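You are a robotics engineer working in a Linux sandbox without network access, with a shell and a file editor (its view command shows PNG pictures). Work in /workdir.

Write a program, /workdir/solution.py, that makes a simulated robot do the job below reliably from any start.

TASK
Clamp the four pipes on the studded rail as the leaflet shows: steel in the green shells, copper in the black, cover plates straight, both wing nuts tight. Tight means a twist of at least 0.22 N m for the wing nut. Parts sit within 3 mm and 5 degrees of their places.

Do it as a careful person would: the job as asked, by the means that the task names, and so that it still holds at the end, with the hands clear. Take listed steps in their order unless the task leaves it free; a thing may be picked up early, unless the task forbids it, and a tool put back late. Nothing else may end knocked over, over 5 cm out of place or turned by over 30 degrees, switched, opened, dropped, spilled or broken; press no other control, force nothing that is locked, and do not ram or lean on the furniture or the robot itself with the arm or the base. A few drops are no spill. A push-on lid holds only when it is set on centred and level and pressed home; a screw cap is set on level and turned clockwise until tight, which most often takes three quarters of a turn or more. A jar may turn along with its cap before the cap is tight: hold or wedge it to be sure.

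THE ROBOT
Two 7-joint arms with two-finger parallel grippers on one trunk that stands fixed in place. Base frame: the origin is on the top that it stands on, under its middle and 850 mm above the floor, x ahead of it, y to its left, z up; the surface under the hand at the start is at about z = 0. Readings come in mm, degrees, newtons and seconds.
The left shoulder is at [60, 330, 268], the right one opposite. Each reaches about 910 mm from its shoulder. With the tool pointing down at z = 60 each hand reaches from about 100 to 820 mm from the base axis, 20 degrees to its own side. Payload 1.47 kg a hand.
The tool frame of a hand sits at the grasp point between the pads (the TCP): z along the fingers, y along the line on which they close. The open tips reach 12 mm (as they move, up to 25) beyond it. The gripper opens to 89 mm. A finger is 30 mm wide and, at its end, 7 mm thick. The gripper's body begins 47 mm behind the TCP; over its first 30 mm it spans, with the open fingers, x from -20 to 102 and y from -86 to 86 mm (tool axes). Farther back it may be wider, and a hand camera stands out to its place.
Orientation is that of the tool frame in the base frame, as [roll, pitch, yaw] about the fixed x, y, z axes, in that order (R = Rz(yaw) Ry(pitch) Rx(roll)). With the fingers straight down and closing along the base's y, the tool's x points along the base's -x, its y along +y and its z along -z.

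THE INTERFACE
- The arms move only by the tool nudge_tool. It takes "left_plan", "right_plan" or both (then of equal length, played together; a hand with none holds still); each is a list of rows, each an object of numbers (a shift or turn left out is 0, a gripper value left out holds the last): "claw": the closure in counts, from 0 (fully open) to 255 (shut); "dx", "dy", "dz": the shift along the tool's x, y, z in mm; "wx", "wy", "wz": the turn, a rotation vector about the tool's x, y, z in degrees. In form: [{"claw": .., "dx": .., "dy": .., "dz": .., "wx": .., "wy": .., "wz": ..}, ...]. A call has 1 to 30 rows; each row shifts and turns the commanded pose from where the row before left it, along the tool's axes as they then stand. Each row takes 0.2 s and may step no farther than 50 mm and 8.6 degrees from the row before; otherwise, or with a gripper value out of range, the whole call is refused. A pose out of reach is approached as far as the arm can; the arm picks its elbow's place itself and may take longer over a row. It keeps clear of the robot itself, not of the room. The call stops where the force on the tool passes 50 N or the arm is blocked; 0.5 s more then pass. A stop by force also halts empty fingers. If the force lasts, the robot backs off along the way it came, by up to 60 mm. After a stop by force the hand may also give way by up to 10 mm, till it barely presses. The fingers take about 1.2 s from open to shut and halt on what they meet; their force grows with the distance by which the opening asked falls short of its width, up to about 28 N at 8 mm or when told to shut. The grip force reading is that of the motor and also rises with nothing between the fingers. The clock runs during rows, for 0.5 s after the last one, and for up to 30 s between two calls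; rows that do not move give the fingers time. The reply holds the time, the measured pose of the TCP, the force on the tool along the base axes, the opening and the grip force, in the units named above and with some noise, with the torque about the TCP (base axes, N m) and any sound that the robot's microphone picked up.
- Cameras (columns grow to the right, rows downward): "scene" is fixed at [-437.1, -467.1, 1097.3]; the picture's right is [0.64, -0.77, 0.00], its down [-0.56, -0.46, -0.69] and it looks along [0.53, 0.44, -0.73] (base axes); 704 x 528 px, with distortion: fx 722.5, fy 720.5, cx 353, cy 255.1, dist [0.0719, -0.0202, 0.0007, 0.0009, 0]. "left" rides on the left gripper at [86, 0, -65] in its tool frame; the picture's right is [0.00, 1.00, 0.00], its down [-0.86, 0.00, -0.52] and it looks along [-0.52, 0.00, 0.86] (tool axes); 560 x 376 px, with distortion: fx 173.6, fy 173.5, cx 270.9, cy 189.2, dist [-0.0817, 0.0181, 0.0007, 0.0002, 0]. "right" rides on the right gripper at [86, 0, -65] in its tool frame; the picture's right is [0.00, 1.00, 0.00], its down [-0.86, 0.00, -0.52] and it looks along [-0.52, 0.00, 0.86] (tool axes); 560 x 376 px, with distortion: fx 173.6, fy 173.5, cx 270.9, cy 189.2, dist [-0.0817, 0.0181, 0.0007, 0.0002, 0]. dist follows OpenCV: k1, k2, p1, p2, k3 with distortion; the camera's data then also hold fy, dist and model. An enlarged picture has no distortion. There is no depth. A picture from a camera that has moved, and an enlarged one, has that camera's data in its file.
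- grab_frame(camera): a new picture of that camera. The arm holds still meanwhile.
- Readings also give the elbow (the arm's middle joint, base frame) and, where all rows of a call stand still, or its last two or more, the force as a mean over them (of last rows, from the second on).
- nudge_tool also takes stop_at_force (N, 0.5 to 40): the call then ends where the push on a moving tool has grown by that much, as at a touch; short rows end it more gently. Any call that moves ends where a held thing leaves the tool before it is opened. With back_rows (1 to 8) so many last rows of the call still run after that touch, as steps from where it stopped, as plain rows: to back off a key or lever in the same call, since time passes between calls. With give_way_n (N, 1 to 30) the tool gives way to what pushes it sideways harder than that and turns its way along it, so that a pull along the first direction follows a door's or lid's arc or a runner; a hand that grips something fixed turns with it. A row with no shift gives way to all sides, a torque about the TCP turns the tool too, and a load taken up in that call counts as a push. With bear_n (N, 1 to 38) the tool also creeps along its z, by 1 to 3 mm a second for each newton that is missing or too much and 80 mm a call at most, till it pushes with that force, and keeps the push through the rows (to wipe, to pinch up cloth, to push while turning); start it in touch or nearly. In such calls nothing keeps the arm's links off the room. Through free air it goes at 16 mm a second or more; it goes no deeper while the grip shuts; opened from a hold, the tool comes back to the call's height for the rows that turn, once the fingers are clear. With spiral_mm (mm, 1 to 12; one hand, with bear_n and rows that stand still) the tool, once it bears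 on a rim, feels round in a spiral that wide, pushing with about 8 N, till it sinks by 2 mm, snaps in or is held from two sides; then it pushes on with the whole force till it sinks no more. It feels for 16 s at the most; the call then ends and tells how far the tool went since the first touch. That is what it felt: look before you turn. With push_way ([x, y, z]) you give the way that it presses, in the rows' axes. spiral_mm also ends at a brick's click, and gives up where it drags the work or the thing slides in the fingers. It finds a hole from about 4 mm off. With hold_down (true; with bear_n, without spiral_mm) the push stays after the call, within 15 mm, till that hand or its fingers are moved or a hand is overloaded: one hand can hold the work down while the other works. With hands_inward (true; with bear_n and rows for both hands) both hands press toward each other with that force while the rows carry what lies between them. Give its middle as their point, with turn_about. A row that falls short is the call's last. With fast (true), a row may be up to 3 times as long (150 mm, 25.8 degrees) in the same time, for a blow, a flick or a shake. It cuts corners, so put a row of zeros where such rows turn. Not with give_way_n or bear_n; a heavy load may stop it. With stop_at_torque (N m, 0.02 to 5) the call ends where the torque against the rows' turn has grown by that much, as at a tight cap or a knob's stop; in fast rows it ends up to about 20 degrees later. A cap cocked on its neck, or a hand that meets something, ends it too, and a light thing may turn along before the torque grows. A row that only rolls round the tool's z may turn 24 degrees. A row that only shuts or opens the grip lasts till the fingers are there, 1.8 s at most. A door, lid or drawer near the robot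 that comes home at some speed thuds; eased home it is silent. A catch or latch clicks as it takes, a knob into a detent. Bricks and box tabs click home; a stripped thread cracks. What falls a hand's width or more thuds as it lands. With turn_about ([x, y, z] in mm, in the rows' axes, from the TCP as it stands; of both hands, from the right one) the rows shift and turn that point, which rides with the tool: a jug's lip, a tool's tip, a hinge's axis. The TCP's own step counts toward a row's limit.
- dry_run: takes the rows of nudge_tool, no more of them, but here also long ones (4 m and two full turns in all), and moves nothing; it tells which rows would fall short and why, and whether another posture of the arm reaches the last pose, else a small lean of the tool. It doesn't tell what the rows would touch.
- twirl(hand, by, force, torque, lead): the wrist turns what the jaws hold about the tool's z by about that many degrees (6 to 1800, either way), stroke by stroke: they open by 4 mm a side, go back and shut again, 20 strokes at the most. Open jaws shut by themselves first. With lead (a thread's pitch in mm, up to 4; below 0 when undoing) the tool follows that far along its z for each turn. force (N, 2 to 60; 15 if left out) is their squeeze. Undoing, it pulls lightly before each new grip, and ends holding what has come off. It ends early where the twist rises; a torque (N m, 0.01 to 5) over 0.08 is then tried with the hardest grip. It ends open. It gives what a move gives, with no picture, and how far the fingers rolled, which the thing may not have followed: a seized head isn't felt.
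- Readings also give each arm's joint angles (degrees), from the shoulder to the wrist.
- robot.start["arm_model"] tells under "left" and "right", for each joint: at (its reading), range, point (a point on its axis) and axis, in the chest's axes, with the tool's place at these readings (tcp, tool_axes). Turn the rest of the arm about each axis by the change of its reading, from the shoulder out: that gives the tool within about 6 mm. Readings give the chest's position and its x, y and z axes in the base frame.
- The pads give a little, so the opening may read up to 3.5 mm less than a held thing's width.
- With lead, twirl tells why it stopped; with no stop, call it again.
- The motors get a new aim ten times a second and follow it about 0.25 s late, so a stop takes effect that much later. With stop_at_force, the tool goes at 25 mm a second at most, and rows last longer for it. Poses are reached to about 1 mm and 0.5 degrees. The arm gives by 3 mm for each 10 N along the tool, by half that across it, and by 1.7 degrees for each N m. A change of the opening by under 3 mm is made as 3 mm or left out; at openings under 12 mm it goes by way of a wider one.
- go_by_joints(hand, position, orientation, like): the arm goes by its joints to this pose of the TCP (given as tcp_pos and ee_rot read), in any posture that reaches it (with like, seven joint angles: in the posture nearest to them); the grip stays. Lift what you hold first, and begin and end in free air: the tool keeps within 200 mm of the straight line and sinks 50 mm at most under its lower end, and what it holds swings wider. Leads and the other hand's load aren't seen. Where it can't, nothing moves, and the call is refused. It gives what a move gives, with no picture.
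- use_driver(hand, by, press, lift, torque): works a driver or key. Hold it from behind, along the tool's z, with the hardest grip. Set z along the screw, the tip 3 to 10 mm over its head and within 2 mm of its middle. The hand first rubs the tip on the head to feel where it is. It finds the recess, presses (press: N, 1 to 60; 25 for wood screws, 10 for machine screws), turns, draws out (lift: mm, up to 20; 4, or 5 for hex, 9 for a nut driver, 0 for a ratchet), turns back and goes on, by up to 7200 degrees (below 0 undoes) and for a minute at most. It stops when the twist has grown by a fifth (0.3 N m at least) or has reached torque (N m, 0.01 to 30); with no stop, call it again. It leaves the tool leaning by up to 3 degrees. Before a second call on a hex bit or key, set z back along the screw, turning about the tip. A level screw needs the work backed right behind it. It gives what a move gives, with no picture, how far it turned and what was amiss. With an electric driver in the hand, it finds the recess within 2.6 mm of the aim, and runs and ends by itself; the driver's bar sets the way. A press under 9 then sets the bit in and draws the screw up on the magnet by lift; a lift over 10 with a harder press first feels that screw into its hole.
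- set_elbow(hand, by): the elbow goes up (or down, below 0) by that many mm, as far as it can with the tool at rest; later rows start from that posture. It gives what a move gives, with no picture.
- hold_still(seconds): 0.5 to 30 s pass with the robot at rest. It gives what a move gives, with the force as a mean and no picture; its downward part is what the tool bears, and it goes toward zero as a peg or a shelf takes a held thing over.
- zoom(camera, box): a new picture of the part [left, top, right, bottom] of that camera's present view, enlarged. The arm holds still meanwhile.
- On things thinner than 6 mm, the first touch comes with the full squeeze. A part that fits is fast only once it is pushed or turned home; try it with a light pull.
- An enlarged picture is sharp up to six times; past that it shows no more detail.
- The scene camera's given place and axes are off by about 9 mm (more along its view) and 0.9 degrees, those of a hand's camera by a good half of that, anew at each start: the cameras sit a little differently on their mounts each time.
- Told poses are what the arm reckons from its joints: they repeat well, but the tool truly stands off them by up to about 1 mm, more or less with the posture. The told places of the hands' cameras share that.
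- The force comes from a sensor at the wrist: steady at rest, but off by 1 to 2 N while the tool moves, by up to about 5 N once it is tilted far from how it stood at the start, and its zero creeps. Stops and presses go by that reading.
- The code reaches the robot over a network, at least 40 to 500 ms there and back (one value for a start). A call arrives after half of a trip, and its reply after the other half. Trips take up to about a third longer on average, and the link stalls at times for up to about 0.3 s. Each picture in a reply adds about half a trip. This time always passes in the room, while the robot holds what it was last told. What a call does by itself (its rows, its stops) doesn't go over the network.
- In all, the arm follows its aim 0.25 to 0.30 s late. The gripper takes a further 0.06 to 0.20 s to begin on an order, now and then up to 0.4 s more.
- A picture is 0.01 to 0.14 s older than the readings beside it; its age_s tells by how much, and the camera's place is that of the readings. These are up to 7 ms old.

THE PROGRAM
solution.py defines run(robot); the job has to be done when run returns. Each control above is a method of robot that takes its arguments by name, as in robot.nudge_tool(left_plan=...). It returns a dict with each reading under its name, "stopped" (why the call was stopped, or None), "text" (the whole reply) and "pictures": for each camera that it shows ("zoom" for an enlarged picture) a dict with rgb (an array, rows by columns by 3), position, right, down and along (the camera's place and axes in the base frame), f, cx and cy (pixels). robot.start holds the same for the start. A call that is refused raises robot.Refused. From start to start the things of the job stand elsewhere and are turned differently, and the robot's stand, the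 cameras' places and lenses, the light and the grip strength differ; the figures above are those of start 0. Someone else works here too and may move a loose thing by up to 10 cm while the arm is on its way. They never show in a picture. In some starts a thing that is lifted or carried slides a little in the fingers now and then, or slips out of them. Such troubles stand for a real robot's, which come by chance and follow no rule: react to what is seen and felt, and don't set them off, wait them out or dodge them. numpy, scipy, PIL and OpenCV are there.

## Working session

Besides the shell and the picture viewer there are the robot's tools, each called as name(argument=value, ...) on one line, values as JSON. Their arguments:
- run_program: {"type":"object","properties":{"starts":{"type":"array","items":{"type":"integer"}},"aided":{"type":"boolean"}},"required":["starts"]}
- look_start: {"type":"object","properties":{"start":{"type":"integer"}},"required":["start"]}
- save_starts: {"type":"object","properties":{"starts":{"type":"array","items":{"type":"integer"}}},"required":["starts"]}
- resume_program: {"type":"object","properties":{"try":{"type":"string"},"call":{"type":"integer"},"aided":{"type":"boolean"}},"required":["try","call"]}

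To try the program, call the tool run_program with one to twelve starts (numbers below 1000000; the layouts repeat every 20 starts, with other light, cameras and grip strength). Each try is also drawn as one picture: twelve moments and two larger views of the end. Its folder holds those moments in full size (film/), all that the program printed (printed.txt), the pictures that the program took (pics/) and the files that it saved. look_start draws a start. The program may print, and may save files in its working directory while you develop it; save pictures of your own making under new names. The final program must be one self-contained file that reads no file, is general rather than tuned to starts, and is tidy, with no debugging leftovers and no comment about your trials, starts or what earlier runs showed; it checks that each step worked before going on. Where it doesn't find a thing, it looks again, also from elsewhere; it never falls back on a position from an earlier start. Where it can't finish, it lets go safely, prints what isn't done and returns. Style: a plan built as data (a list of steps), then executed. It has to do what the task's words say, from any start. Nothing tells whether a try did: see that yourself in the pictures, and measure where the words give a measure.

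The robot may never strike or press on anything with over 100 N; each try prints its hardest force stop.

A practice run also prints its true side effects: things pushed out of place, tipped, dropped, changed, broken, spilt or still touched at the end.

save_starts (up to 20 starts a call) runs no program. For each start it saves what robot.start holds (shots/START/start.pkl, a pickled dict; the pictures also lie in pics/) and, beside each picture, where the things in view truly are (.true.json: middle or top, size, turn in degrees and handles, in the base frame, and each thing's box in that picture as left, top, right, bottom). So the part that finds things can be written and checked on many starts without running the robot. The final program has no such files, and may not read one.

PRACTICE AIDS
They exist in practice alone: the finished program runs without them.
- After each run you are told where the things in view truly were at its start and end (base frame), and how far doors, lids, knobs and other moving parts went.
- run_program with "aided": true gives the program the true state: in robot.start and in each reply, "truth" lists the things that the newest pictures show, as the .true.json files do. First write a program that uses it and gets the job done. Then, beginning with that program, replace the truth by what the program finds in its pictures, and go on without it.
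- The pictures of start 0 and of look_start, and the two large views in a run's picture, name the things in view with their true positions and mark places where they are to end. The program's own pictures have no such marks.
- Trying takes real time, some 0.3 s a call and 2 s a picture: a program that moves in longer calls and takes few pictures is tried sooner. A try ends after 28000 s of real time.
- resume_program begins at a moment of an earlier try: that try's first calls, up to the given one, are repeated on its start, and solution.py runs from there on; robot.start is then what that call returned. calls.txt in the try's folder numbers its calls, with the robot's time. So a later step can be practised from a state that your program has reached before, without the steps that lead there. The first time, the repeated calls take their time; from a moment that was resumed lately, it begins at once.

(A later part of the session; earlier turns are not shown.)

run_program(starts=[212,213,214,215,216,217,218,219,220,221,222,223])

```text
start 212: the program ran to its end; ended at 1030 s after 617 calls; force stops 0; side effects: none; picture: runs/054_start212/film.png
truly, at the start (base frame, mm): green clamp shell middle [240.0, -130.0, 21.0], turned -90.0 degrees; green clamp shell middle [157.0, -230.0, 9.0], turned 177.0 degrees; green clamp shell middle [240.0, -270.0, 21.0], turned -90.0 degrees; green clamp shell middle [240.0, -340.0, 21.0], turned -90.0 degrees; steel pipe middle [340.0, 295.0, 32.0], turned 0.0 degrees; steel pipe middle [340.0, 351.0, 32.0], turned 0.0 degrees; black clamp shell middle [236.0, -196.0, 19.0], turned -87.0 degrees; black clamp shell middle [505.0, -387.0, 16.0], turned -176.0 degrees; black clamp shell middle [341.0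, -270.0, 19.0], turned -90.0 degrees; black clamp shell middle [341.0, -340.0, 19.0], turned -90.0 degrees; copper pipe middle [340.0, 404.0, 29.0], turned 0.0 degrees; copper pipe middle [340.0, 454.0, 29.0], turned 0.0 degrees; cover plate middle [440.0, -215.0, 24.0], turned -90.0 degrees; cover plate middle [440.0, -280.0, 24.0], turned -90.0 degrees; wing nut middle [547.0, -237.0, 20.0], turned -99.0 degrees; wing nut middle [554.0, -318.0, 20.0], turned 116.0 degrees
truly, at the end (base frame, mm): green clamp shell middle [284.0, -11.0, 125.0], turned -91.0 degrees; green clamp shell middle [285.0, 113.0, 125.0], turned 89.0 degrees; green clamp shell middle [284.0, -11.0, 143.0], turned -91.0 degrees; green clamp shell middle [285.0, 113.0, 143.0], turned -91.0 degrees; steel pipe middle [308.0, 51.0, 134.0], turned -91.0 degrees; steel pipe middle [260.0, 50.0, 134.0], turned -91.0 degrees; black clamp shell middle [284.0, -12.0, 159.0], turned -91.0 degrees; black clamp shell middle [285.0, 112.0, 159.0], turned -91.0 degrees; black clamp shell middle [284.0, -11.0, 174.0], turned -91.0 degrees; black clamp shell middle [285.0, 113.0, 174.0], turned -91.0 degrees; copper pipe middle [305.0, 50.0, 166.0], turned -91.0 degrees; copper pipe middle [265.0, 50.0, 166.0], turned -91.0 degrees; cover plate middle [283.0, -12.0, 183.0], turned -91.0 degrees; cover plate middle [285.0, 113.0, 183.0], turned -91.0 degrees; wing nut middle [285.0, 112.0, 196.0], turned -45.0 degrees; wing nut middle [284.0, -12.0, 196.0], turned 134.0 degrees
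Done: board, rail and parts found
Done: green shell, grooves up, on the left stud
Done: green shell, grooves up, on the right stud
Done: far steel pipe
Done: near steel pipe
green shell, grooves down, on the left stud: the green shell slipped out of the fingers
Done: green shell, grooves down, on the left stud
Done: green shell, grooves down, on the right stud
Done: black shell, grooves up, on the left stud
Done: black shell, grooves up, on the right stud
Done: parts drawn out of tight places
Done: far copper pipe
Done: near copper pipe
Done: black shell, grooves down, on the left stud
Done: black shell, grooves down, on the right stud
Done: cover plate on the left stud
Done: cover plate on the right stud
Done: wing nut tight on the left stud
Done: wing nut tight on the right stud

start 213: the program ran to its end; ended at 1130 s after 552 calls; force stops 0; side effects: none; picture: runs/054_start213/film.png
truly, at the start (base frame, mm): green clamp shell middle [278.0, -32.0, 21.0], turned 85.0 degrees; green clamp shell middle [240.0, -150.0, 21.0], turned -90.0 degrees; green clamp shell middle [240.0, -220.0, 21.0], turned -90.0 degrees; green clamp shell middle [240.0, -290.0, 21.0], turned -90.0 degrees; steel pipe middle [340.0, 345.0, 32.0], turned 0.0 degrees; steel pipe middle [340.0, 401.0, 32.0], turned 0.0 degrees; black clamp shell middle [341.0, -80.0, 19.0], turned -90.0 degrees; black clamp shell middle [550.0, -154.0, 19.0], turned 11.0 degrees; black clamp shell middle [341.0, -220.0, 19.0], turned -90.0 degrees; black clamp shell middle [341.0, -290.0, 19.0], turned -90.0 degrees; copper pipe middle [340.0, 454.0, 29.0], turned 0.0 degrees; copper pipe middle [340.0, 504.0, 29.0], turned 0.0 degrees; cover plate middle [440.0, -165.0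, 24.0], turned -90.0 degrees; cover plate middle [440.0, -230.0, 24.0], turned -90.0 degrees; wing nut middle [541.0, -294.0, 20.0], turned -117.0 degrees; wing nut middle [471.0, -345.0, 7.0], turned 44.0 degrees
truly, at the end (base frame, mm): green clamp shell middle [285.0, 38.0, 125.0], turned 90.0 degrees; green clamp shell middle [285.0, 162.0, 125.0], turned 90.0 degrees; green clamp shell middle [285.0, 38.0, 143.0], turned -90.0 degrees; green clamp shell middle [285.0, 163.0, 143.0], turned -90.0 degrees; steel pipe middle [309.0, 100.0, 134.0], turned -90.0 degrees; steel pipe middle [261.0, 100.0, 134.0], turned -90.0 degrees; black clamp shell middle [285.0, 162.0, 159.0], turned -90.0 degrees; black clamp shell middle [285.0, 38.0, 159.0], turned 90.0 degrees; black clamp shell middle [285.0, 38.0, 174.0], turned -90.0 degrees; black clamp shell middle [285.0, 163.0, 174.0], turned -90.0 degrees; copper pipe middle [305.0, 101.0, 166.0], turned -90.0 degrees; copper pipe middle [265.0, 100.0, 166.0], turned -90.0 degrees; cover plate middle [285.0, 38.0, 183.0], turned -91.0 degrees; cover plate middle [286.0, 163.0, 183.0], turned -90.0 degrees; wing nut middle [285.0, 162.0, 196.0], turned 134.0 degrees; wing nut middle [285.0, 38.0, 196.0], turned 45.0 degrees
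Done: board, rail and parts found
Done: green shell, grooves up, on the left stud
Done: green shell, grooves up, on the right stud
Done: far steel pipe
Done: near steel pipe
Done: green shell, grooves down, on the left stud
Done: green shell, grooves down, on the right stud
Done: black shell, grooves up, on the left stud
Done: black shell, grooves up, on the right stud
Done: parts drawn out of tight places
Done: far copper pipe
Done: near copper pipe
Done: black shell, grooves down, on the left stud
Done: black shell, grooves down, on the right stud
Done: cover plate on the left stud
Done: cover plate on the right stud
Done: wing nut tight on the left stud
Done: wing nut tight on the right stud

start 214: the program ran to its end; ended at 1211 s after 613 calls; force stops 0; side effects: none; picture: runs/054_start214/film.png
truly, at the start (base frame, mm): green clamp shell middle [202.0, 36.0, 21.0], turned -31.0 degrees; green clamp shell middle [114.0, 86.0, 9.0], turned 180.0 degrees; green clamp shell middle [190.0, -70.0, 21.0], turned -90.0 degrees; green clamp shell middle [190.0, -140.0, 21.0], turned -90.0 degrees; steel pipe middle [290.0, 495.0, 32.0], turned 0.0 degrees; steel pipe middle [290.0, 551.0, 32.0], turned 0.0 degrees; black clamp shell middle [291.0, 70.0, 19.0], turned -90.0 degrees; black clamp shell middle [122.0, 220.0, 17.0], turned 148.0 degrees; black clamp shell middle [291.0, -70.0, 19.0], turned -90.0 degrees; black clamp shell middle [291.0, -140.0, 19.0], turned -90.0 degrees; copper pipe middle [290.0, 604.0, 29.0], turned 0.0 degrees; copper pipe middle [290.0, 654.0, 29.0], turned 0.0 degrees; cover plate middle [390.0, -15.0, 24.0], turned -90.0 degrees; cover plate middle [390.0, -80.0, 24.0], turned -90.0 degrees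; wing nut middle [482.0, -63.0, 20.0], turned -14.0 degrees; wing nut middle [283.0, -4.0, 20.0], turned 144.0 degrees
truly, at the end (base frame, mm): green clamp shell middle [234.0, 312.0, 125.0], turned 90.0 degrees; green clamp shell middle [235.0, 188.0, 125.0], turned 90.0 degrees; green clamp shell middle [235.0, 188.0, 143.0], turned -90.0 degrees; green clamp shell middle [235.0, 312.0, 143.0], turned -90.0 degrees; steel pipe middle [259.0, 249.0, 134.0], turned -90.0 degrees; steel pipe middle [211.0, 249.0, 134.0], turned -90.0 degrees; black clamp shell middle [235.0, 313.0, 159.0], turned 90.0 degrees; black clamp shell middle [235.0, 188.0, 159.0], turned 90.0 degrees; black clamp shell middle [235.0, 189.0, 174.0], turned -90.0 degrees; black clamp shell middle [235.0, 312.0, 174.0], turned -90.0 degrees; copper pipe middle [255.0, 249.0, 166.0], turned -90.0 degrees; copper pipe middle [215.0, 250.0, 166.0], turned -90.0 degrees; cover plate middle [235.0, 189.0, 183.0], turned 90.0 degrees; cover plate middle [235.0, 313.0, 183.0], turned -90.0 degrees; wing nut middle [235.0, 312.0, 196.0], turned -1.0 degrees; wing nut middle [235.0, 188.0, 196.0], turned -86.0 degrees
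Done: board, rail and parts found
Done: green shell, grooves up, on the left stud
green shell, grooves up, on the right stud: the green shell is not where it was
green shell, grooves up, on the right stud: the green shell needs another grip
Done: green shell, grooves up, on the right stud
Done: far steel pipe
Done: near steel pipe
Done: green shell, grooves down, on the left stud
Done: green shell, grooves down, on the right stud
Done: black shell, grooves up, on the left stud
Done: black shell, grooves up, on the right stud
Done: parts drawn out of tight places
Done: far copper pipe
Done: near copper pipe
Done: black shell, grooves down, on the left stud
Done: black shell, grooves down, on the right stud
Done: cover plate on the left stud
Done: cover plate on the right stud
wing nut tight on the left stud: the fingers did not get hold of the wing nut
wing nut tight on the left stud: the fingers did not get hold of the wing nut
wing nut tight on the left stud: the fingers did not get hold of the wing nut
Done: wing nut tight on the left stud
Done: wing nut tight on the right stud

start 215: the program ran to its end; ended at 965 s after 553 calls; force stops 0; side effects: none; picture: runs/054_start215/film.png
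truly, at the start (base frame, mm): green clamp shell middle [530.0, -190.0, 21.0], turned -155.0 degrees; green clamp shell middle [240.0, -150.0, 21.0], turned -90.0 degrees; green clamp shell middle [240.0, -220.0, 21.0], turned -90.0 degrees; green clamp shell middle [240.0, -290.0, 21.0], turned -90.0 degrees; steel pipe middle [340.0, 345.0, 32.0], turned 0.0 degrees; steel pipe middle [340.0, 401.0, 32.0], turned 0.0 degrees; black clamp shell middle [174.0, 5.0, 18.0], turned -111.0 degrees; black clamp shell middle [306.0, -49.0, 19.0], turned 110.0 degrees; black clamp shell middle [341.0, -220.0, 19.0], turned -90.0 degrees; black clamp shell middle [341.0, -290.0, 19.0], turned -90.0 degrees; copper pipe middle [340.0, 454.0, 29.0], turned 0.0 degrees; copper pipe middle [340.0, 504.0, 29.0], turned 0.0 degrees; cover plate middle [440.0, -165.0, 24.0], turned -90.0 degrees; cover plate middle [440.0, -230.0, 24.0], turned -90.0 degrees; wing nut middle [483.0, -336.0, 10.0], turned -92.0 degrees; wing nut middle [526.0, -277.0, 20.0], turned 148.0 degrees
truly, at the end (base frame, mm): green clamp shell middle [285.0, 162.0, 125.0], turned -90.0 degrees; green clamp shell middle [284.0, 38.0, 125.0], turned -90.0 degrees; green clamp shell middle [284.0, 38.0, 143.0], turned -90.0 degrees; green clamp shell middle [285.0, 162.0, 143.0], turned -90.0 degrees; steel pipe middle [309.0, 99.0, 134.0], turned -90.0 degrees; steel pipe middle [261.0, 101.0, 134.0], turned -90.0 degrees; black clamp shell middle [285.0, 38.0, 159.0], turned -90.0 degrees; black clamp shell middle [286.0, 162.0, 159.0], turned -90.0 degrees; black clamp shell middle [285.0, 38.0, 174.0], turned -90.0 degrees; black clamp shell middle [286.0, 163.0, 174.0], turned -90.0 degrees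; copper pipe middle [305.0, 99.0, 166.0], turned -90.0 degrees; copper pipe middle [265.0, 100.0, 166.0], turned -90.0 degrees; cover plate middle [285.0, 39.0, 183.0], turned 89.0 degrees; cover plate middle [286.0, 163.0, 183.0], turned -91.0 degrees; wing nut middle [285.0, 162.0, 196.0], turned 135.0 degrees; wing nut middle [285.0, 38.0, 196.0], turned 136.0 degrees
Done: board, rail and parts found
Done: green shell, grooves up, on the left stud
Done: green shell, grooves up, on the right stud
Done: far steel pipe
Done: near steel pipe
Done: green shell, grooves down, on the left stud
green shell, grooves down, on the right stud: the left arm finds no free way
Done: green shell, grooves down, on the right stud
Done: black shell, grooves up, on the left stud
Done: black shell, grooves up, on the right stud
Done: parts drawn out of tight places
Done: far copper pipe
Done: near copper pipe
Done: black shell, grooves down, on the left stud
Done: black shell, grooves down, on the right stud
Done: cover plate on the left stud
Done: cover plate on the right stud
Done: wing nut tight on the left stud
Done: wing nut tight on the right stud

start 216: the program ran to its end; ended at 996 s after 546 calls; force stops 0; side effects: none; picture: runs/054_start216/film.png
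truly, at the start (base frame, mm): green clamp shell middle [270.0, -13.0, 21.0], turned -40.0 degrees; green clamp shell middle [190.0, -100.0, 21.0], turned -90.0 degrees; green clamp shell middle [190.0, -170.0, 21.0], turned -90.0 degrees; green clamp shell middle [190.0, -240.0, 21.0], turned -90.0 degrees; steel pipe middle [290.0, 395.0, 32.0], turned 0.0 degrees; steel pipe middle [290.0, 451.0, 32.0], turned 0.0 degrees; black clamp shell middle [315.0, 115.0, 19.0], turned -1.0 degrees; black clamp shell middle [477.0, -226.0, 19.0], turned -37.0 degrees; black clamp shell middle [291.0, -170.0, 19.0], turned -90.0 degrees; black clamp shell middle [291.0, -240.0, 19.0], turned -90.0 degrees; copper pipe middle [290.0, 504.0, 29.0], turned 0.0 degrees; copper pipe middle [290.0, 554.0, 29.0], turned 0.0 degrees; cover plate middle [390.0, -115.0, 24.0], turned -90.0 degrees; cover plate middle [390.0, -180.0, 24.0], turned -90.0 degrees; wing nut middle [298.0, -282.0, 9.0], turned -166.0 degrees; wing nut middle [517.0, -91.0, 20.0], turned -117.0 degrees
truly, at the end (base frame, mm): green clamp shell middle [235.0, 88.0, 125.0], turned -90.0 degrees; green clamp shell middle [235.0, 212.0, 125.0], turned -90.0 degrees; green clamp shell middle [235.0, 88.0, 143.0], turned -90.0 degrees; green clamp shell middle [235.0, 213.0, 143.0], turned -90.0 degrees; steel pipe middle [259.0, 151.0, 134.0], turned 90.0 degrees; steel pipe middle [211.0, 151.0, 134.0], turned -90.0 degrees; black clamp shell middle [315.0, 12.0, 19.0], turned 24.0 degrees; black clamp shell middle [235.0, 212.0, 159.0], turned -90.0 degrees; black clamp shell middle [235.0, 213.0, 174.0], turned -90.0 degrees; black clamp shell middle [235.0, 88.0, 159.0], turned 90.0 degrees; copper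 pipe middle [255.0, 151.0, 166.0], turned -90.0 degrees; copper pipe middle [215.0, 151.0, 166.0], turned -90.0 degrees; cover plate middle [390.0, -115.0, 24.0], turned -90.0 degrees; cover plate middle [390.0, -180.0, 24.0], turned -90.0 degrees; wing nut middle [298.0, -282.0, 9.0], turned -166.0 degrees; wing nut middle [517.0, -91.0, 20.0], turned -117.0 degrees
Done: board, rail and parts found
Done: green shell, grooves up, on the left stud
Done: green shell, grooves up, on the right stud
far steel pipe: the fingers did not get hold of the steel pipe
Done: far steel pipe
Done: near steel pipe
Done: green shell, grooves down, on the left stud
Done: green shell, grooves down, on the right stud
Done: black shell, grooves up, on the left stud
Done: black shell, grooves up, on the right stud
Done: parts drawn out of tight places
Done: far copper pipe
Done: near copper pipe
Done: black shell, grooves down, on the left stud
black shell, grooves down, on the right stud: no black shell can be taken
black shell, grooves down, on the right stud: no black shell can be taken
black shell, grooves down, on the right stud: no black shell can be taken
black shell, grooves down, on the right stud: no black shell can be taken
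Stopped: no black shell can be taken. Not done: black shell, grooves down, on the right stud; cover plate on the left stud; cover plate on the right stud; wing nut tight on the left stud; wing nut tight on the right stud.

start 217: the program ran to its end; ended at 1161 s after 657 calls; force stops 0; side effects: none; picture: runs/054_start217/film.png
truly, at the start (base frame, mm): green clamp shell middle [227.0, 7.0, 21.0], turned 76.0 degrees; green clamp shell middle [163.0, 77.0, 18.0], turned -88.0 degrees; green clamp shell middle [240.0, -170.0, 21.0], turned -90.0 degrees; green clamp shell middle [240.0, -240.0, 21.0], turned -90.0 degrees; steel pipe middle [340.0, 395.0, 32.0], turned 0.0 degrees; steel pipe middle [340.0, 451.0, 32.0], turned 0.0 degrees; black clamp shell middle [549.0, -265.0, 19.0], turned 103.0 degrees; black clamp shell middle [344.0, -48.0, 19.0], turned -102.0 degrees; black clamp shell middle [341.0, -170.0, 19.0], turned -90.0 degrees; black clamp shell middle [341.0, -240.0, 19.0], turned -90.0 degrees; copper pipe middle [340.0, 504.0, 29.0], turned 0.0 degrees; copper pipe middle [340.0, 554.0, 29.0], turned 0.0 degrees; cover plate middle [440.0, -115.0, 24.0], turned -90.0 degrees; cover plate middle [440.0, -180.0, 24.0], turned -90.0 degrees; wing nut middle [374.0, -284.0, 9.0], turned -174.0 degrees; wing nut middle [335.0, -5.0, 20.0], turned 179.0 degrees
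truly, at the end (base frame, mm): green clamp shell middle [286.0, 212.0, 125.0], turned 90.0 degrees; green clamp shell middle [285.0, 88.0, 125.0], turned -90.0 degrees; green clamp shell middle [285.0, 88.0, 143.0], turned -90.0 degrees; green clamp shell middle [286.0, 213.0, 143.0], turned 90.0 degrees; steel pipe middle [310.0, 150.0, 134.0], turned -90.0 degrees; steel pipe middle [262.0, 151.0, 134.0], turned -90.0 degrees; black clamp shell middle [285.0, 212.0, 159.0], turned 90.0 degrees; black clamp shell middle [285.0, 88.0, 159.0], turned 90.0 degrees; black clamp shell middle [285.0, 89.0, 174.0], turned -90.0 degrees; black clamp shell middle [285.0, 212.0, 174.0], turned -90.0 degrees; copper pipe middle [305.0, 149.0, 166.0], turned -90.0 degrees; copper pipe middle [265.0, 150.0, 166.0], turned -90.0 degrees; cover plate middle [285.0, 88.0, 183.0], turned 90.0 degrees; cover plate middle [285.0, 213.0, 183.0], turned 90.0 degrees; wing nut middle [285.0, 88.0, 196.0], turned 89.0 degrees; wing nut middle [285.0, 212.0, 196.0], turned -139.0 degrees
Done: board, rail and parts found
Done: green shell, grooves up, on the left stud
Done: green shell, grooves up, on the right stud
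Done: far steel pipe
Done: near steel pipe
green shell, grooves down, on the left stud: the left arm finds no free way
Done: green shell, grooves down, on the left stud
Done: green shell, grooves down, on the right stud
Done: black shell, grooves up, on the left stud
Done: black shell, grooves up, on the right stud
Done: parts drawn out of tight places
Done: far copper pipe
Done: near copper pipe
Done: black shell, grooves down, on the left stud
Done: black shell, grooves down, on the right stud
Done: cover plate on the left stud
Done: cover plate on the right stud
wing nut tight on the left stud: the wing nut needs another grip
wing nut tight on the left stud: the fingers did not get hold of the wing nut
wing nut tight on the left stud: the fingers did not get hold of the wing nut
wing nut tight on the left stud: the fingers did not get hold of the wing nut
wing nut tight on the left stud: the fingers did not get hold of the wing nut
wing nut tight on the left stud: the left arm finds no free way
Done: wing nut tight on the left stud
wing nut tight on the right stud: the wing nut has turned in the fingers
Done: wing nut tight on the right stud

start 218: the program ran to its end; ended at 1045 s after 590 calls; force stops 0; side effects: none; picture: runs/054_start218/film.png
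truly, at the start (base frame, mm): green clamp shell middle [338.0, -60.0, 21.0], turned -139.0 degrees; green clamp shell middle [240.0, -150.0, 21.0], turned -90.0 degrees; green clamp shell middle [240.0, -220.0, 21.0], turned -90.0 degrees; green clamp shell middle [240.0, -290.0, 21.0], turned -90.0 degrees; steel pipe middle [340.0, 345.0, 32.0], turned 0.0 degrees; steel pipe middle [340.0, 401.0, 32.0], turned 0.0 degrees; black clamp shell middle [189.0, 138.0, 19.0], turned -26.0 degrees; black clamp shell middle [525.0, -334.0, 17.0], turned 171.0 degrees; black clamp shell middle [341.0, -220.0, 19.0], turned -90.0 degrees; black clamp shell middle [341.0, -290.0, 19.0], turned -90.0 degrees; copper pipe middle [340.0, 454.0, 29.0], turned 0.0 degrees; copper pipe middle [340.0, 504.0, 29.0], turned 0.0 degrees; cover plate middle [440.0, -165.0, 24.0], turned -90.0 degrees; cover plate middle [440.0, -230.0, 24.0], turned -90.0 degrees; wing nut middle [533.0, -148.0, 20.0], turned 18.0 degrees; wing nut middle [410.0, -321.0, 20.0], turned -127.0 degrees
truly, at the end (base frame, mm): green clamp shell middle [285.0, 38.0, 125.0], turned -90.0 degrees; green clamp shell middle [285.0, 162.0, 125.0], turned 90.0 degrees; green clamp shell middle [285.0, 37.0, 143.0], turned -90.0 degrees; green clamp shell middle [285.0, 162.0, 143.0], turned -90.0 degrees; steel pipe middle [309.0, 99.0, 134.0], turned -90.0 degrees; steel pipe middle [261.0, 100.0, 134.0], turned -90.0 degrees; black clamp shell middle [286.0, 38.0, 159.0], turned -90.0 degrees; black clamp shell middle [285.0, 162.0, 159.0], turned -90.0 degrees; black clamp shell middle [286.0, 39.0, 174.0], turned -90.0 degrees; black clamp shell middle [285.0, 163.0, 174.0], turned -90.0 degrees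; copper pipe middle [306.0, 99.0, 166.0], turned -90.0 degrees; copper pipe middle [266.0, 99.0, 166.0], turned -90.0 degrees; cover plate middle [285.0, 38.0, 183.0], turned 90.0 degrees; cover plate middle [286.0, 162.0, 183.0], turned -90.0 degrees; wing nut middle [285.0, 38.0, 196.0], turned -45.0 degrees; wing nut middle [285.0, 162.0, 196.0], turned 137.0 degrees
Done: board, rail and parts found
Done: green shell, grooves up, on the left stud
green shell, grooves up, on the right stud: the green shell did not come to its seat
Done: green shell, grooves up, on the right stud
Done: far steel pipe
Done: near steel pipe
Done: green shell, grooves down, on the left stud
Done: green shell, grooves down, on the right stud
Done: black shell, grooves up, on the left stud
Done: black shell, grooves up, on the right stud
Done: parts drawn out of tight places
Done: far copper pipe
Done: near copper pipe
Done: black shell, grooves down, on the left stud
Done: black shell, grooves down, on the right stud
Done: cover plate on the left stud
Done: cover plate on the right stud
Done: wing nut tight on the left stud
Done: wing nut tight on the right stud

start 219: the program ran to its end; ended at 1194 s after 624 calls; force stops 0; side effects: none; picture: runs/054_start219/film.png
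truly, at the start (base frame, mm): green clamp shell middle [132.0, 8.0, 21.0], turned -102.0 degrees; green clamp shell middle [147.0, -88.0, 21.0], turned 59.0 degrees; green clamp shell middle [190.0, -170.0, 21.0], turned -90.0 degrees; green clamp shell middle [190.0, -240.0, 21.0], turned -90.0 degrees; steel pipe middle [290.0, 395.0, 32.0], turned 0.0 degrees; steel pipe middle [290.0, 451.0, 32.0], turned 0.0 degrees; black clamp shell middle [149.0, 196.0, 19.0], turned -14.0 degrees; black clamp shell middle [491.0, -86.0, 19.0], turned 108.0 degrees; black clamp shell middle [291.0, -170.0, 19.0], turned -90.0 degrees; black clamp shell middle [291.0, -240.0, 19.0], turned -90.0 degrees; copper pipe middle [290.0, 504.0, 29.0], turned 0.0 degrees; copper pipe middle [290.0, 554.0, 29.0], turned 0.0 degrees; cover plate middle [390.0, -115.0, 24.0], turned -90.0 degrees; cover plate middle [390.0, -180.0, 24.0], turned -90.0 degrees; wing nut middle [273.0, -101.0, 20.0], turned 52.0 degrees; wing nut middle [510.0, -157.0, 20.0], turned 82.0 degrees
truly, at the end (base frame, mm): green clamp shell middle [235.0, 88.0, 125.0], turned -90.0 degrees; green clamp shell middle [235.0, 213.0, 125.0], turned 90.0 degrees; green clamp shell middle [235.0, 88.0, 143.0], turned -90.0 degrees; green clamp shell middle [235.0, 213.0, 143.0], turned -90.0 degrees; steel pipe middle [259.0, 150.0, 134.0], turned -90.0 degrees; steel pipe middle [211.0, 151.0, 134.0], turned -90.0 degrees; black clamp shell middle [235.0, 89.0, 159.0], turned 90.0 degrees; black clamp shell middle [235.0, 213.0, 159.0], turned 90.0 degrees; black clamp shell middle [235.0, 88.0, 174.0], turned -90.0 degrees; black clamp shell middle [235.0, 212.0, 174.0], turned -90.0 degrees; copper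 pipe middle [255.0, 151.0, 166.0], turned -90.0 degrees; copper pipe middle [215.0, 150.0, 166.0], turned -90.0 degrees; cover plate middle [235.0, 89.0, 183.0], turned 90.0 degrees; cover plate middle [235.0, 213.0, 183.0], turned -90.0 degrees; wing nut middle [235.0, 213.0, 196.0], turned -43.0 degrees; wing nut middle [235.0, 89.0, 196.0], turned -45.0 degrees
Done: board, rail and parts found
Done: green shell, grooves up, on the left stud
Done: green shell, grooves up, on the right stud
Done: far steel pipe
Done: near steel pipe
Done: green shell, grooves down, on the left stud
Done: green shell, grooves down, on the right stud
Done: black shell, grooves up, on the left stud
black shell, grooves up, on the right stud: the black shell is not where it was
black shell, grooves up, on the right stud: the black shell is not where it was
Done: black shell, grooves up, on the right stud
Done: parts drawn out of tight places
Done: far copper pipe
Done: near copper pipe
Done: black shell, grooves down, on the left stud
Done: black shell, grooves down, on the right stud
Done: cover plate on the left stud
Done: cover plate on the right stud
Done: wing nut tight on the left stud
Done: wing nut tight on the right stud

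start 220: the program ran to its end; ended at 1066 s after 555 calls; force stops 0; side effects: none; picture: runs/054_start220/film.png
truly, at the start (base frame, mm): green clamp shell middle [257.0, 82.0, 21.0], turned 23.0 degrees; green clamp shell middle [106.0, 45.0, 9.0], turned -2.0 degrees; green clamp shell middle [190.0, -70.0, 21.0], turned -90.0 degrees; green clamp shell middle [190.0, -140.0, 21.0], turned -90.0 degrees; steel pipe middle [290.0, 495.0, 32.0], turned 0.0 degrees; steel pipe middle [290.0, 551.0, 32.0], turned 0.0 degrees; black clamp shell middle [118.0, 175.0, 16.0], turned -87.0 degrees; black clamp shell middle [291.0, 0.0, 19.0], turned -90.0 degrees; black clamp shell middle [291.0, -70.0, 19.0], turned -90.0 degrees; black clamp shell middle [291.0, -140.0, 19.0], turned -90.0 degrees; copper pipe middle [290.0, 604.0, 29.0], turned 0.0 degrees; copper pipe middle [290.0, 654.0, 29.0], turned 0.0 degrees; cover plate middle [390.0, -15.0, 24.0], turned -90.0 degrees; cover plate middle [390.0, -80.0, 24.0], turned -90.0 degrees; wing nut middle [503.0, -71.0, 20.0], turned 8.0 degrees; wing nut middle [427.0, -185.0, 10.0], turned 98.0 degrees
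truly, at the end (base frame, mm): green clamp shell middle [235.0, 188.0, 125.0], turned -90.0 degrees; green clamp shell middle [235.0, 312.0, 125.0], turned -90.0 degrees; green clamp shell middle [235.0, 188.0, 143.0], turned -90.0 degrees; green clamp shell middle [235.0, 312.0, 143.0], turned -90.0 degrees; steel pipe middle [259.0, 250.0, 134.0], turned -90.0 degrees; steel pipe middle [211.0, 250.0, 134.0], turned -90.0 degrees; black clamp shell middle [235.0, 188.0, 159.0], turned -90.0 degrees; black clamp shell middle [236.0, 313.0, 159.0], turned -90.0 degrees; black clamp shell middle [235.0, 189.0, 174.0], turned -90.0 degrees; black clamp shell middle [236.0, 312.0, 174.0], turned -90.0 degrees; copper pipe middle [256.0, 250.0, 166.0], turned -90.0 degrees; copper pipe middle [216.0, 250.0, 166.0], turned -90.0 degrees; cover plate middle [235.0, 189.0, 183.0], turned 90.0 degrees; cover plate middle [236.0, 313.0, 183.0], turned -90.0 degrees; wing nut middle [235.0, 188.0, 196.0], turned -89.0 degrees; wing nut middle [235.0, 312.0, 196.0], turned -177.0 degrees
Done: board, rail and parts found
Done: green shell, grooves up, on the left stud
Done: green shell, grooves up, on the right stud
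Done: far steel pipe
Done: near steel pipe
Done: green shell, grooves down, on the left stud
Done: green shell, grooves down, on the right stud
Done: black shell, grooves up, on the left stud
Done: black shell, grooves up, on the right stud
Done: parts drawn out of tight places
Done: far copper pipe
Done: near copper pipe
Done: black shell, grooves down, on the left stud
Done: black shell, grooves down, on the right stud
Done: cover plate on the left stud
Done: cover plate on the right stud
Done: wing nut tight on the left stud
Done: wing nut tight on the right stud

start 221: the program ran to its end; ended at 1229 s after 579 calls; force stops 0; side effects: none; picture: runs/054_start221/film.png
truly, at the start (base frame, mm): green clamp shell middle [117.0, 170.0, 18.0], turned -42.0 degrees; green clamp shell middle [190.0, -100.0, 21.0], turned -90.0 degrees; green clamp shell middle [190.0, -170.0, 21.0], turned -90.0 degrees; green clamp shell middle [190.0, -240.0, 21.0], turned -90.0 degrees; steel pipe middle [290.0, 395.0, 32.0], turned 0.0 degrees; steel pipe middle [290.0, 451.0, 32.0], turned 0.0 degrees; black clamp shell middle [291.0, -30.0, 19.0], turned -90.0 degrees; black clamp shell middle [312.0, -95.0, 19.0], turned -17.0 degrees; black clamp shell middle [291.0, -170.0, 19.0], turned -90.0 degrees; black clamp shell middle [291.0, -240.0, 19.0], turned -90.0 degrees; copper pipe middle [290.0, 504.0, 29.0], turned 0.0 degrees; copper pipe middle [290.0, 554.0, 29.0], turned 0.0 degrees; cover plate middle [390.0, -115.0, 24.0], turned -90.0 degrees; cover plate middle [390.0, -180.0, 24.0], turned -90.0 degrees; wing nut middle [485.0, -136.0, 20.0], turned 23.0 degrees; wing nut middle [368.0, -286.0, 9.0], turned -138.0 degrees
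truly, at the end (base frame, mm): green clamp shell middle [235.0, 88.0, 125.0], turned -90.0 degrees; green clamp shell middle [235.0, 212.0, 125.0], turned -90.0 degrees; green clamp shell middle [235.0, 88.0, 143.0], turned -90.0 degrees; green clamp shell middle [235.0, 213.0, 143.0], turned -90.0 degrees; steel pipe middle [259.0, 151.0, 134.0], turned 90.0 degrees; steel pipe middle [211.0, 151.0, 134.0], turned -90.0 degrees; black clamp shell middle [235.0, 88.0, 159.0], turned -90.0 degrees; black clamp shell middle [235.0, 213.0, 159.0], turned 90.0 degrees; black clamp shell middle [235.0, 88.0, 174.0], turned -90.0 degrees; black clamp shell middle [235.0, 212.0, 174.0], turned -90.0 degrees; copper pipe middle [255.0, 150.0, 166.0], turned -90.0 degrees; copper pipe middle [215.0, 151.0, 166.0], turned -90.0 degrees; cover plate middle [234.0, 87.0, 183.0], turned -91.0 degrees; cover plate middle [234.0, 213.0, 183.0], turned -90.0 degrees; wing nut middle [235.0, 212.0, 196.0], turned 45.0 degrees; wing nut middle [235.0, 88.0, 196.0], turned 133.0 degrees
Done: board, rail and parts found
Done: green shell, grooves up, on the left stud
Done: green shell, grooves up, on the right stud
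far steel pipe: the fingers did not get hold of the steel pipe
Done: far steel pipe
Done: near steel pipe
Done: green shell, grooves down, on the left stud
Done: green shell, grooves down, on the right stud
Done: black shell, grooves up, on the left stud
Done: black shell, grooves up, on the right stud
Done: parts drawn out of tight places
Done: far copper pipe
Done: near copper pipe
Done: black shell, grooves down, on the left stud
Done: black shell, grooves down, on the right stud
Done: cover plate on the left stud
Done: cover plate on the right stud
Done: wing nut tight on the left stud
Done: wing nut tight on the right stud

start 222: the program ran to its end; ended at 780 s after 430 calls; force stops 0; side effects: none; picture: runs/054_start222/film.png
truly, at the start (base frame, mm): green clamp shell middle [109.0, 222.0, 17.0], turned -91.0 degrees; green clamp shell middle [244.0, 90.0, 21.0], turned -63.0 degrees; green clamp shell middle [190.0, -70.0, 21.0], turned -90.0 degrees; green clamp shell middle [190.0, -140.0, 21.0], turned -90.0 degrees; steel pipe middle [290.0, 495.0, 32.0], turned 0.0 degrees; steel pipe middle [290.0, 551.0, 32.0], turned 0.0 degrees; black clamp shell middle [114.0, 64.0, 15.0], turned -92.0 degrees; black clamp shell middle [143.0, 120.0, 19.0], turned -93.0 degrees; black clamp shell middle [291.0, -70.0, 19.0], turned -90.0 degrees; black clamp shell middle [291.0, -140.0, 19.0], turned -90.0 degrees; copper pipe middle [290.0, 604.0, 29.0], turned 0.0 degrees; copper pipe middle [290.0, 654.0, 29.0], turned 0.0 degrees; cover plate middle [390.0, -15.0, 24.0], turned -90.0 degrees; cover plate middle [390.0, -80.0, 24.0], turned -90.0 degrees; wing nut middle [465.0, -185.0, 10.0], turned 100.0 degrees; wing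 nut middle [488.0, -51.0, 20.0], turned 3.0 degrees
truly, at the end (base frame, mm): green clamp shell middle [236.0, 188.0, 125.0], turned -90.0 degrees; green clamp shell middle [236.0, 313.0, 125.0], turned 90.0 degrees; green clamp shell middle [236.0, 188.0, 143.0], turned -90.0 degrees; green clamp shell middle [236.0, 312.0, 143.0], turned -90.0 degrees; steel pipe middle [260.0, 250.0, 134.0], turned -90.0 degrees; steel pipe middle [212.0, 251.0, 134.0], turned -90.0 degrees; black clamp shell middle [236.0, 312.0, 159.0], turned -90.0 degrees; black clamp shell middle [236.0, 188.0, 159.0], turned -90.0 degrees; black clamp shell middle [236.0, 188.0, 174.0], turned -90.0 degrees; black clamp shell middle [236.0, 312.0, 174.0], turned -90.0 degrees; copper pipe middle [256.0, 250.0, 166.0], turned -90.0 degrees; copper pipe middle [216.0, 250.0, 166.0], turned -90.0 degrees; cover plate middle [235.0, 189.0, 183.0], turned 90.0 degrees; cover plate middle [236.0, 313.0, 184.0], turned -90.0 degrees; wing nut middle [236.0, 312.0, 197.0], turned 44.0 degrees; wing nut middle [488.0, -51.0, 20.0], turned 3.0 degrees
Done: board, rail and parts found
Done: green shell, grooves up, on the left stud
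Done: green shell, grooves up, on the right stud
Done: far steel pipe
Done: near steel pipe
Done: green shell, grooves down, on the left stud
Done: green shell, grooves down, on the right stud
Done: black shell, grooves up, on the left stud
Done: black shell, grooves up, on the right stud
Done: parts drawn out of tight places
Done: far copper pipe
Done: near copper pipe
Done: black shell, grooves down, on the left stud
Done: black shell, grooves down, on the right stud
Done: cover plate on the left stud
Done: cover plate on the right stud
wing nut tight on the left stud: the wing nut does not get tight
Stopped: the wing nut does not get tight. Not done: wing nut tight on the left stud; wing nut tight on the right stud.

start 223: the program ran to its end; ended at 1052 s after 588 calls; force stops 0; side effects: none; picture: runs/054_start223/film.png
truly, at the start (base frame, mm): green clamp shell middle [121.0, 176.0, 19.0], turned -118.0 degrees; green clamp shell middle [121.0, -103.0, 19.0], turned 110.0 degrees; green clamp shell middle [190.0, -170.0, 21.0], turned -90.0 degrees; green clamp shell middle [190.0, -240.0, 21.0], turned -90.0 degrees; steel pipe middle [290.0, 395.0, 32.0], turned 0.0 degrees; steel pipe middle [290.0, 451.0, 32.0], turned 0.0 degrees; black clamp shell middle [291.0, -30.0, 19.0], turned -90.0 degrees; black clamp shell middle [486.0, -118.0, 19.0], turned -13.0 degrees; black clamp shell middle [291.0, -170.0, 19.0], turned -90.0 degrees; black clamp shell middle [291.0, -240.0, 19.0], turned -90.0 degrees; copper pipe middle [290.0, 504.0, 29.0], turned 0.0 degrees; copper pipe middle [290.0, 554.0, 29.0], turned 0.0 degrees; cover plate middle [390.0, -115.0, 24.0], turned -90.0 degrees; cover plate middle [390.0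, -180.0, 24.0], turned -90.0 degrees; wing nut middle [404.0, -288.0, 9.0], turned 146.0 degrees; wing nut middle [496.0, -265.0, 20.0], turned 60.0 degrees
truly, at the end (base frame, mm): green clamp shell middle [235.0, 88.0, 125.0], turned -90.0 degrees; green clamp shell middle [236.0, 212.0, 125.0], turned 90.0 degrees; green clamp shell middle [235.0, 88.0, 143.0], turned -90.0 degrees; green clamp shell middle [236.0, 212.0, 143.0], turned -90.0 degrees; steel pipe middle [259.0, 149.0, 134.0], turned 90.0 degrees; steel pipe middle [211.0, 150.0, 134.0], turned -90.0 degrees; black clamp shell middle [235.0, 88.0, 159.0], turned -90.0 degrees; black clamp shell middle [236.0, 212.0, 159.0], turned -90.0 degrees; black clamp shell middle [235.0, 88.0, 174.0], turned -90.0 degrees; black clamp shell middle [236.0, 212.0, 174.0], turned -90.0 degrees; copper pipe middle [255.0, 150.0, 166.0], turned -90.0 degrees; copper pipe middle [215.0, 150.0, 166.0], turned -90.0 degrees; cover plate middle [235.0, 89.0, 183.0], turned 90.0 degrees; cover plate middle [235.0, 213.0, 183.0], turned -90.0 degrees; wing nut middle [235.0, 88.0, 196.0], turned -44.0 degrees; wing nut middle [235.0, 212.0, 196.0], turned -86.0 degrees
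Done: board, rail and parts found
Done: green shell, grooves up, on the left stud
Done: green shell, grooves up, on the right stud
far steel pipe: the fingers did not get hold of the steel pipe
Done: far steel pipe
Done: near steel pipe
Done: green shell, grooves down, on the left stud
Done: green shell, grooves down, on the right stud
black shell, grooves up, on the left stud: the fingers did not get hold of the black shell
Done: black shell, grooves up, on the left stud
Done: black shell, grooves up, on the right stud
Done: parts drawn out of tight places
Done: far copper pipe
Done: near copper pipe
Done: black shell, grooves down, on the left stud
Done: black shell, grooves down, on the right stud
Done: cover plate on the left stud
Done: cover plate on the right stud
Done: wing nut tight on the left stud
Done: wing nut tight on the right stud
```

```bash
cd /workdir; ls runs | tail -15; cat runs/054_start222/printed.txt; echo ------; cat runs/054_start216/printed.txt; wc -l src/*.py
```

```text
052_start206
053_start203
053_start209
054_start212
054_start213
054_start214
054_start215
054_start216
054_start217
054_start218
054_start219
054_start220
054_start221
054_start222
054_start223
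Done: board, rail and parts found
Done: green shell, grooves up, on the left stud
Done: green shell, grooves up, on the right stud
Done: far steel pipe
Done: near steel pipe
Done: green shell, grooves down, on the left stud
Done: green shell, grooves down, on the right stud
Done: black shell, grooves up, on the left stud
Done: black shell, grooves up, on the right stud
Done: parts drawn out of tight places
Done: far copper pipe
Done: near copper pipe
Done: black shell, grooves down, on the left stud
Done: black shell, grooves down, on the right stud
Done: cover plate on the left stud
Done: cover plate on the right stud
wing nut tight on the left stud: the wing nut does not get tight
Stopped: the wing nut does not get tight. Not done: wing nut tight on the left stud; wing nut tight on the right stud.
------
Done: board, rail and parts found
Done: green shell, grooves up, on the left stud
Done: green shell, grooves up, on the right stud
far steel pipe: the fingers did not get hold of the steel pipe
Done: far steel pipe
Done: near steel pipe
Done: green shell, grooves down, on the left stud
Done: green shell, grooves down, on the right stud
Done: black shell, grooves up, on the left stud
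Done: black shell, grooves up, on the right stud
Done: parts drawn out of tight places
Done: far copper pipe
Done: near copper pipe
Done: black shell, grooves down, on the left stud
black shell, grooves down, on the right stud: no black shell can be taken
black shell, grooves down, on the right stud: no black shell can be taken
black shell, grooves down, on the right stud: no black shell can be taken
black shell, grooves down, on the right stud: no black shell can be taken
Stopped: no black shell can be taken. Not done: black shell, grooves down, on the right stud; cover plate on the left stud; cover plate on the right stud; wing nut tight on the left stud; wing nut tight on the right stud.
    93 src/a_head.py
   122 src/b_arm.py
   282 src/c_shapes.py
   297 src/d_hand.py
   161 src/e1_view.py
   155 src/e2_fit.py
   275 src/e3_find.py
   153 src/e4_setup.py
   329 src/f_choose.py
   272 src/g_handle.py
   145 src/h_job.py
  2284 total
```

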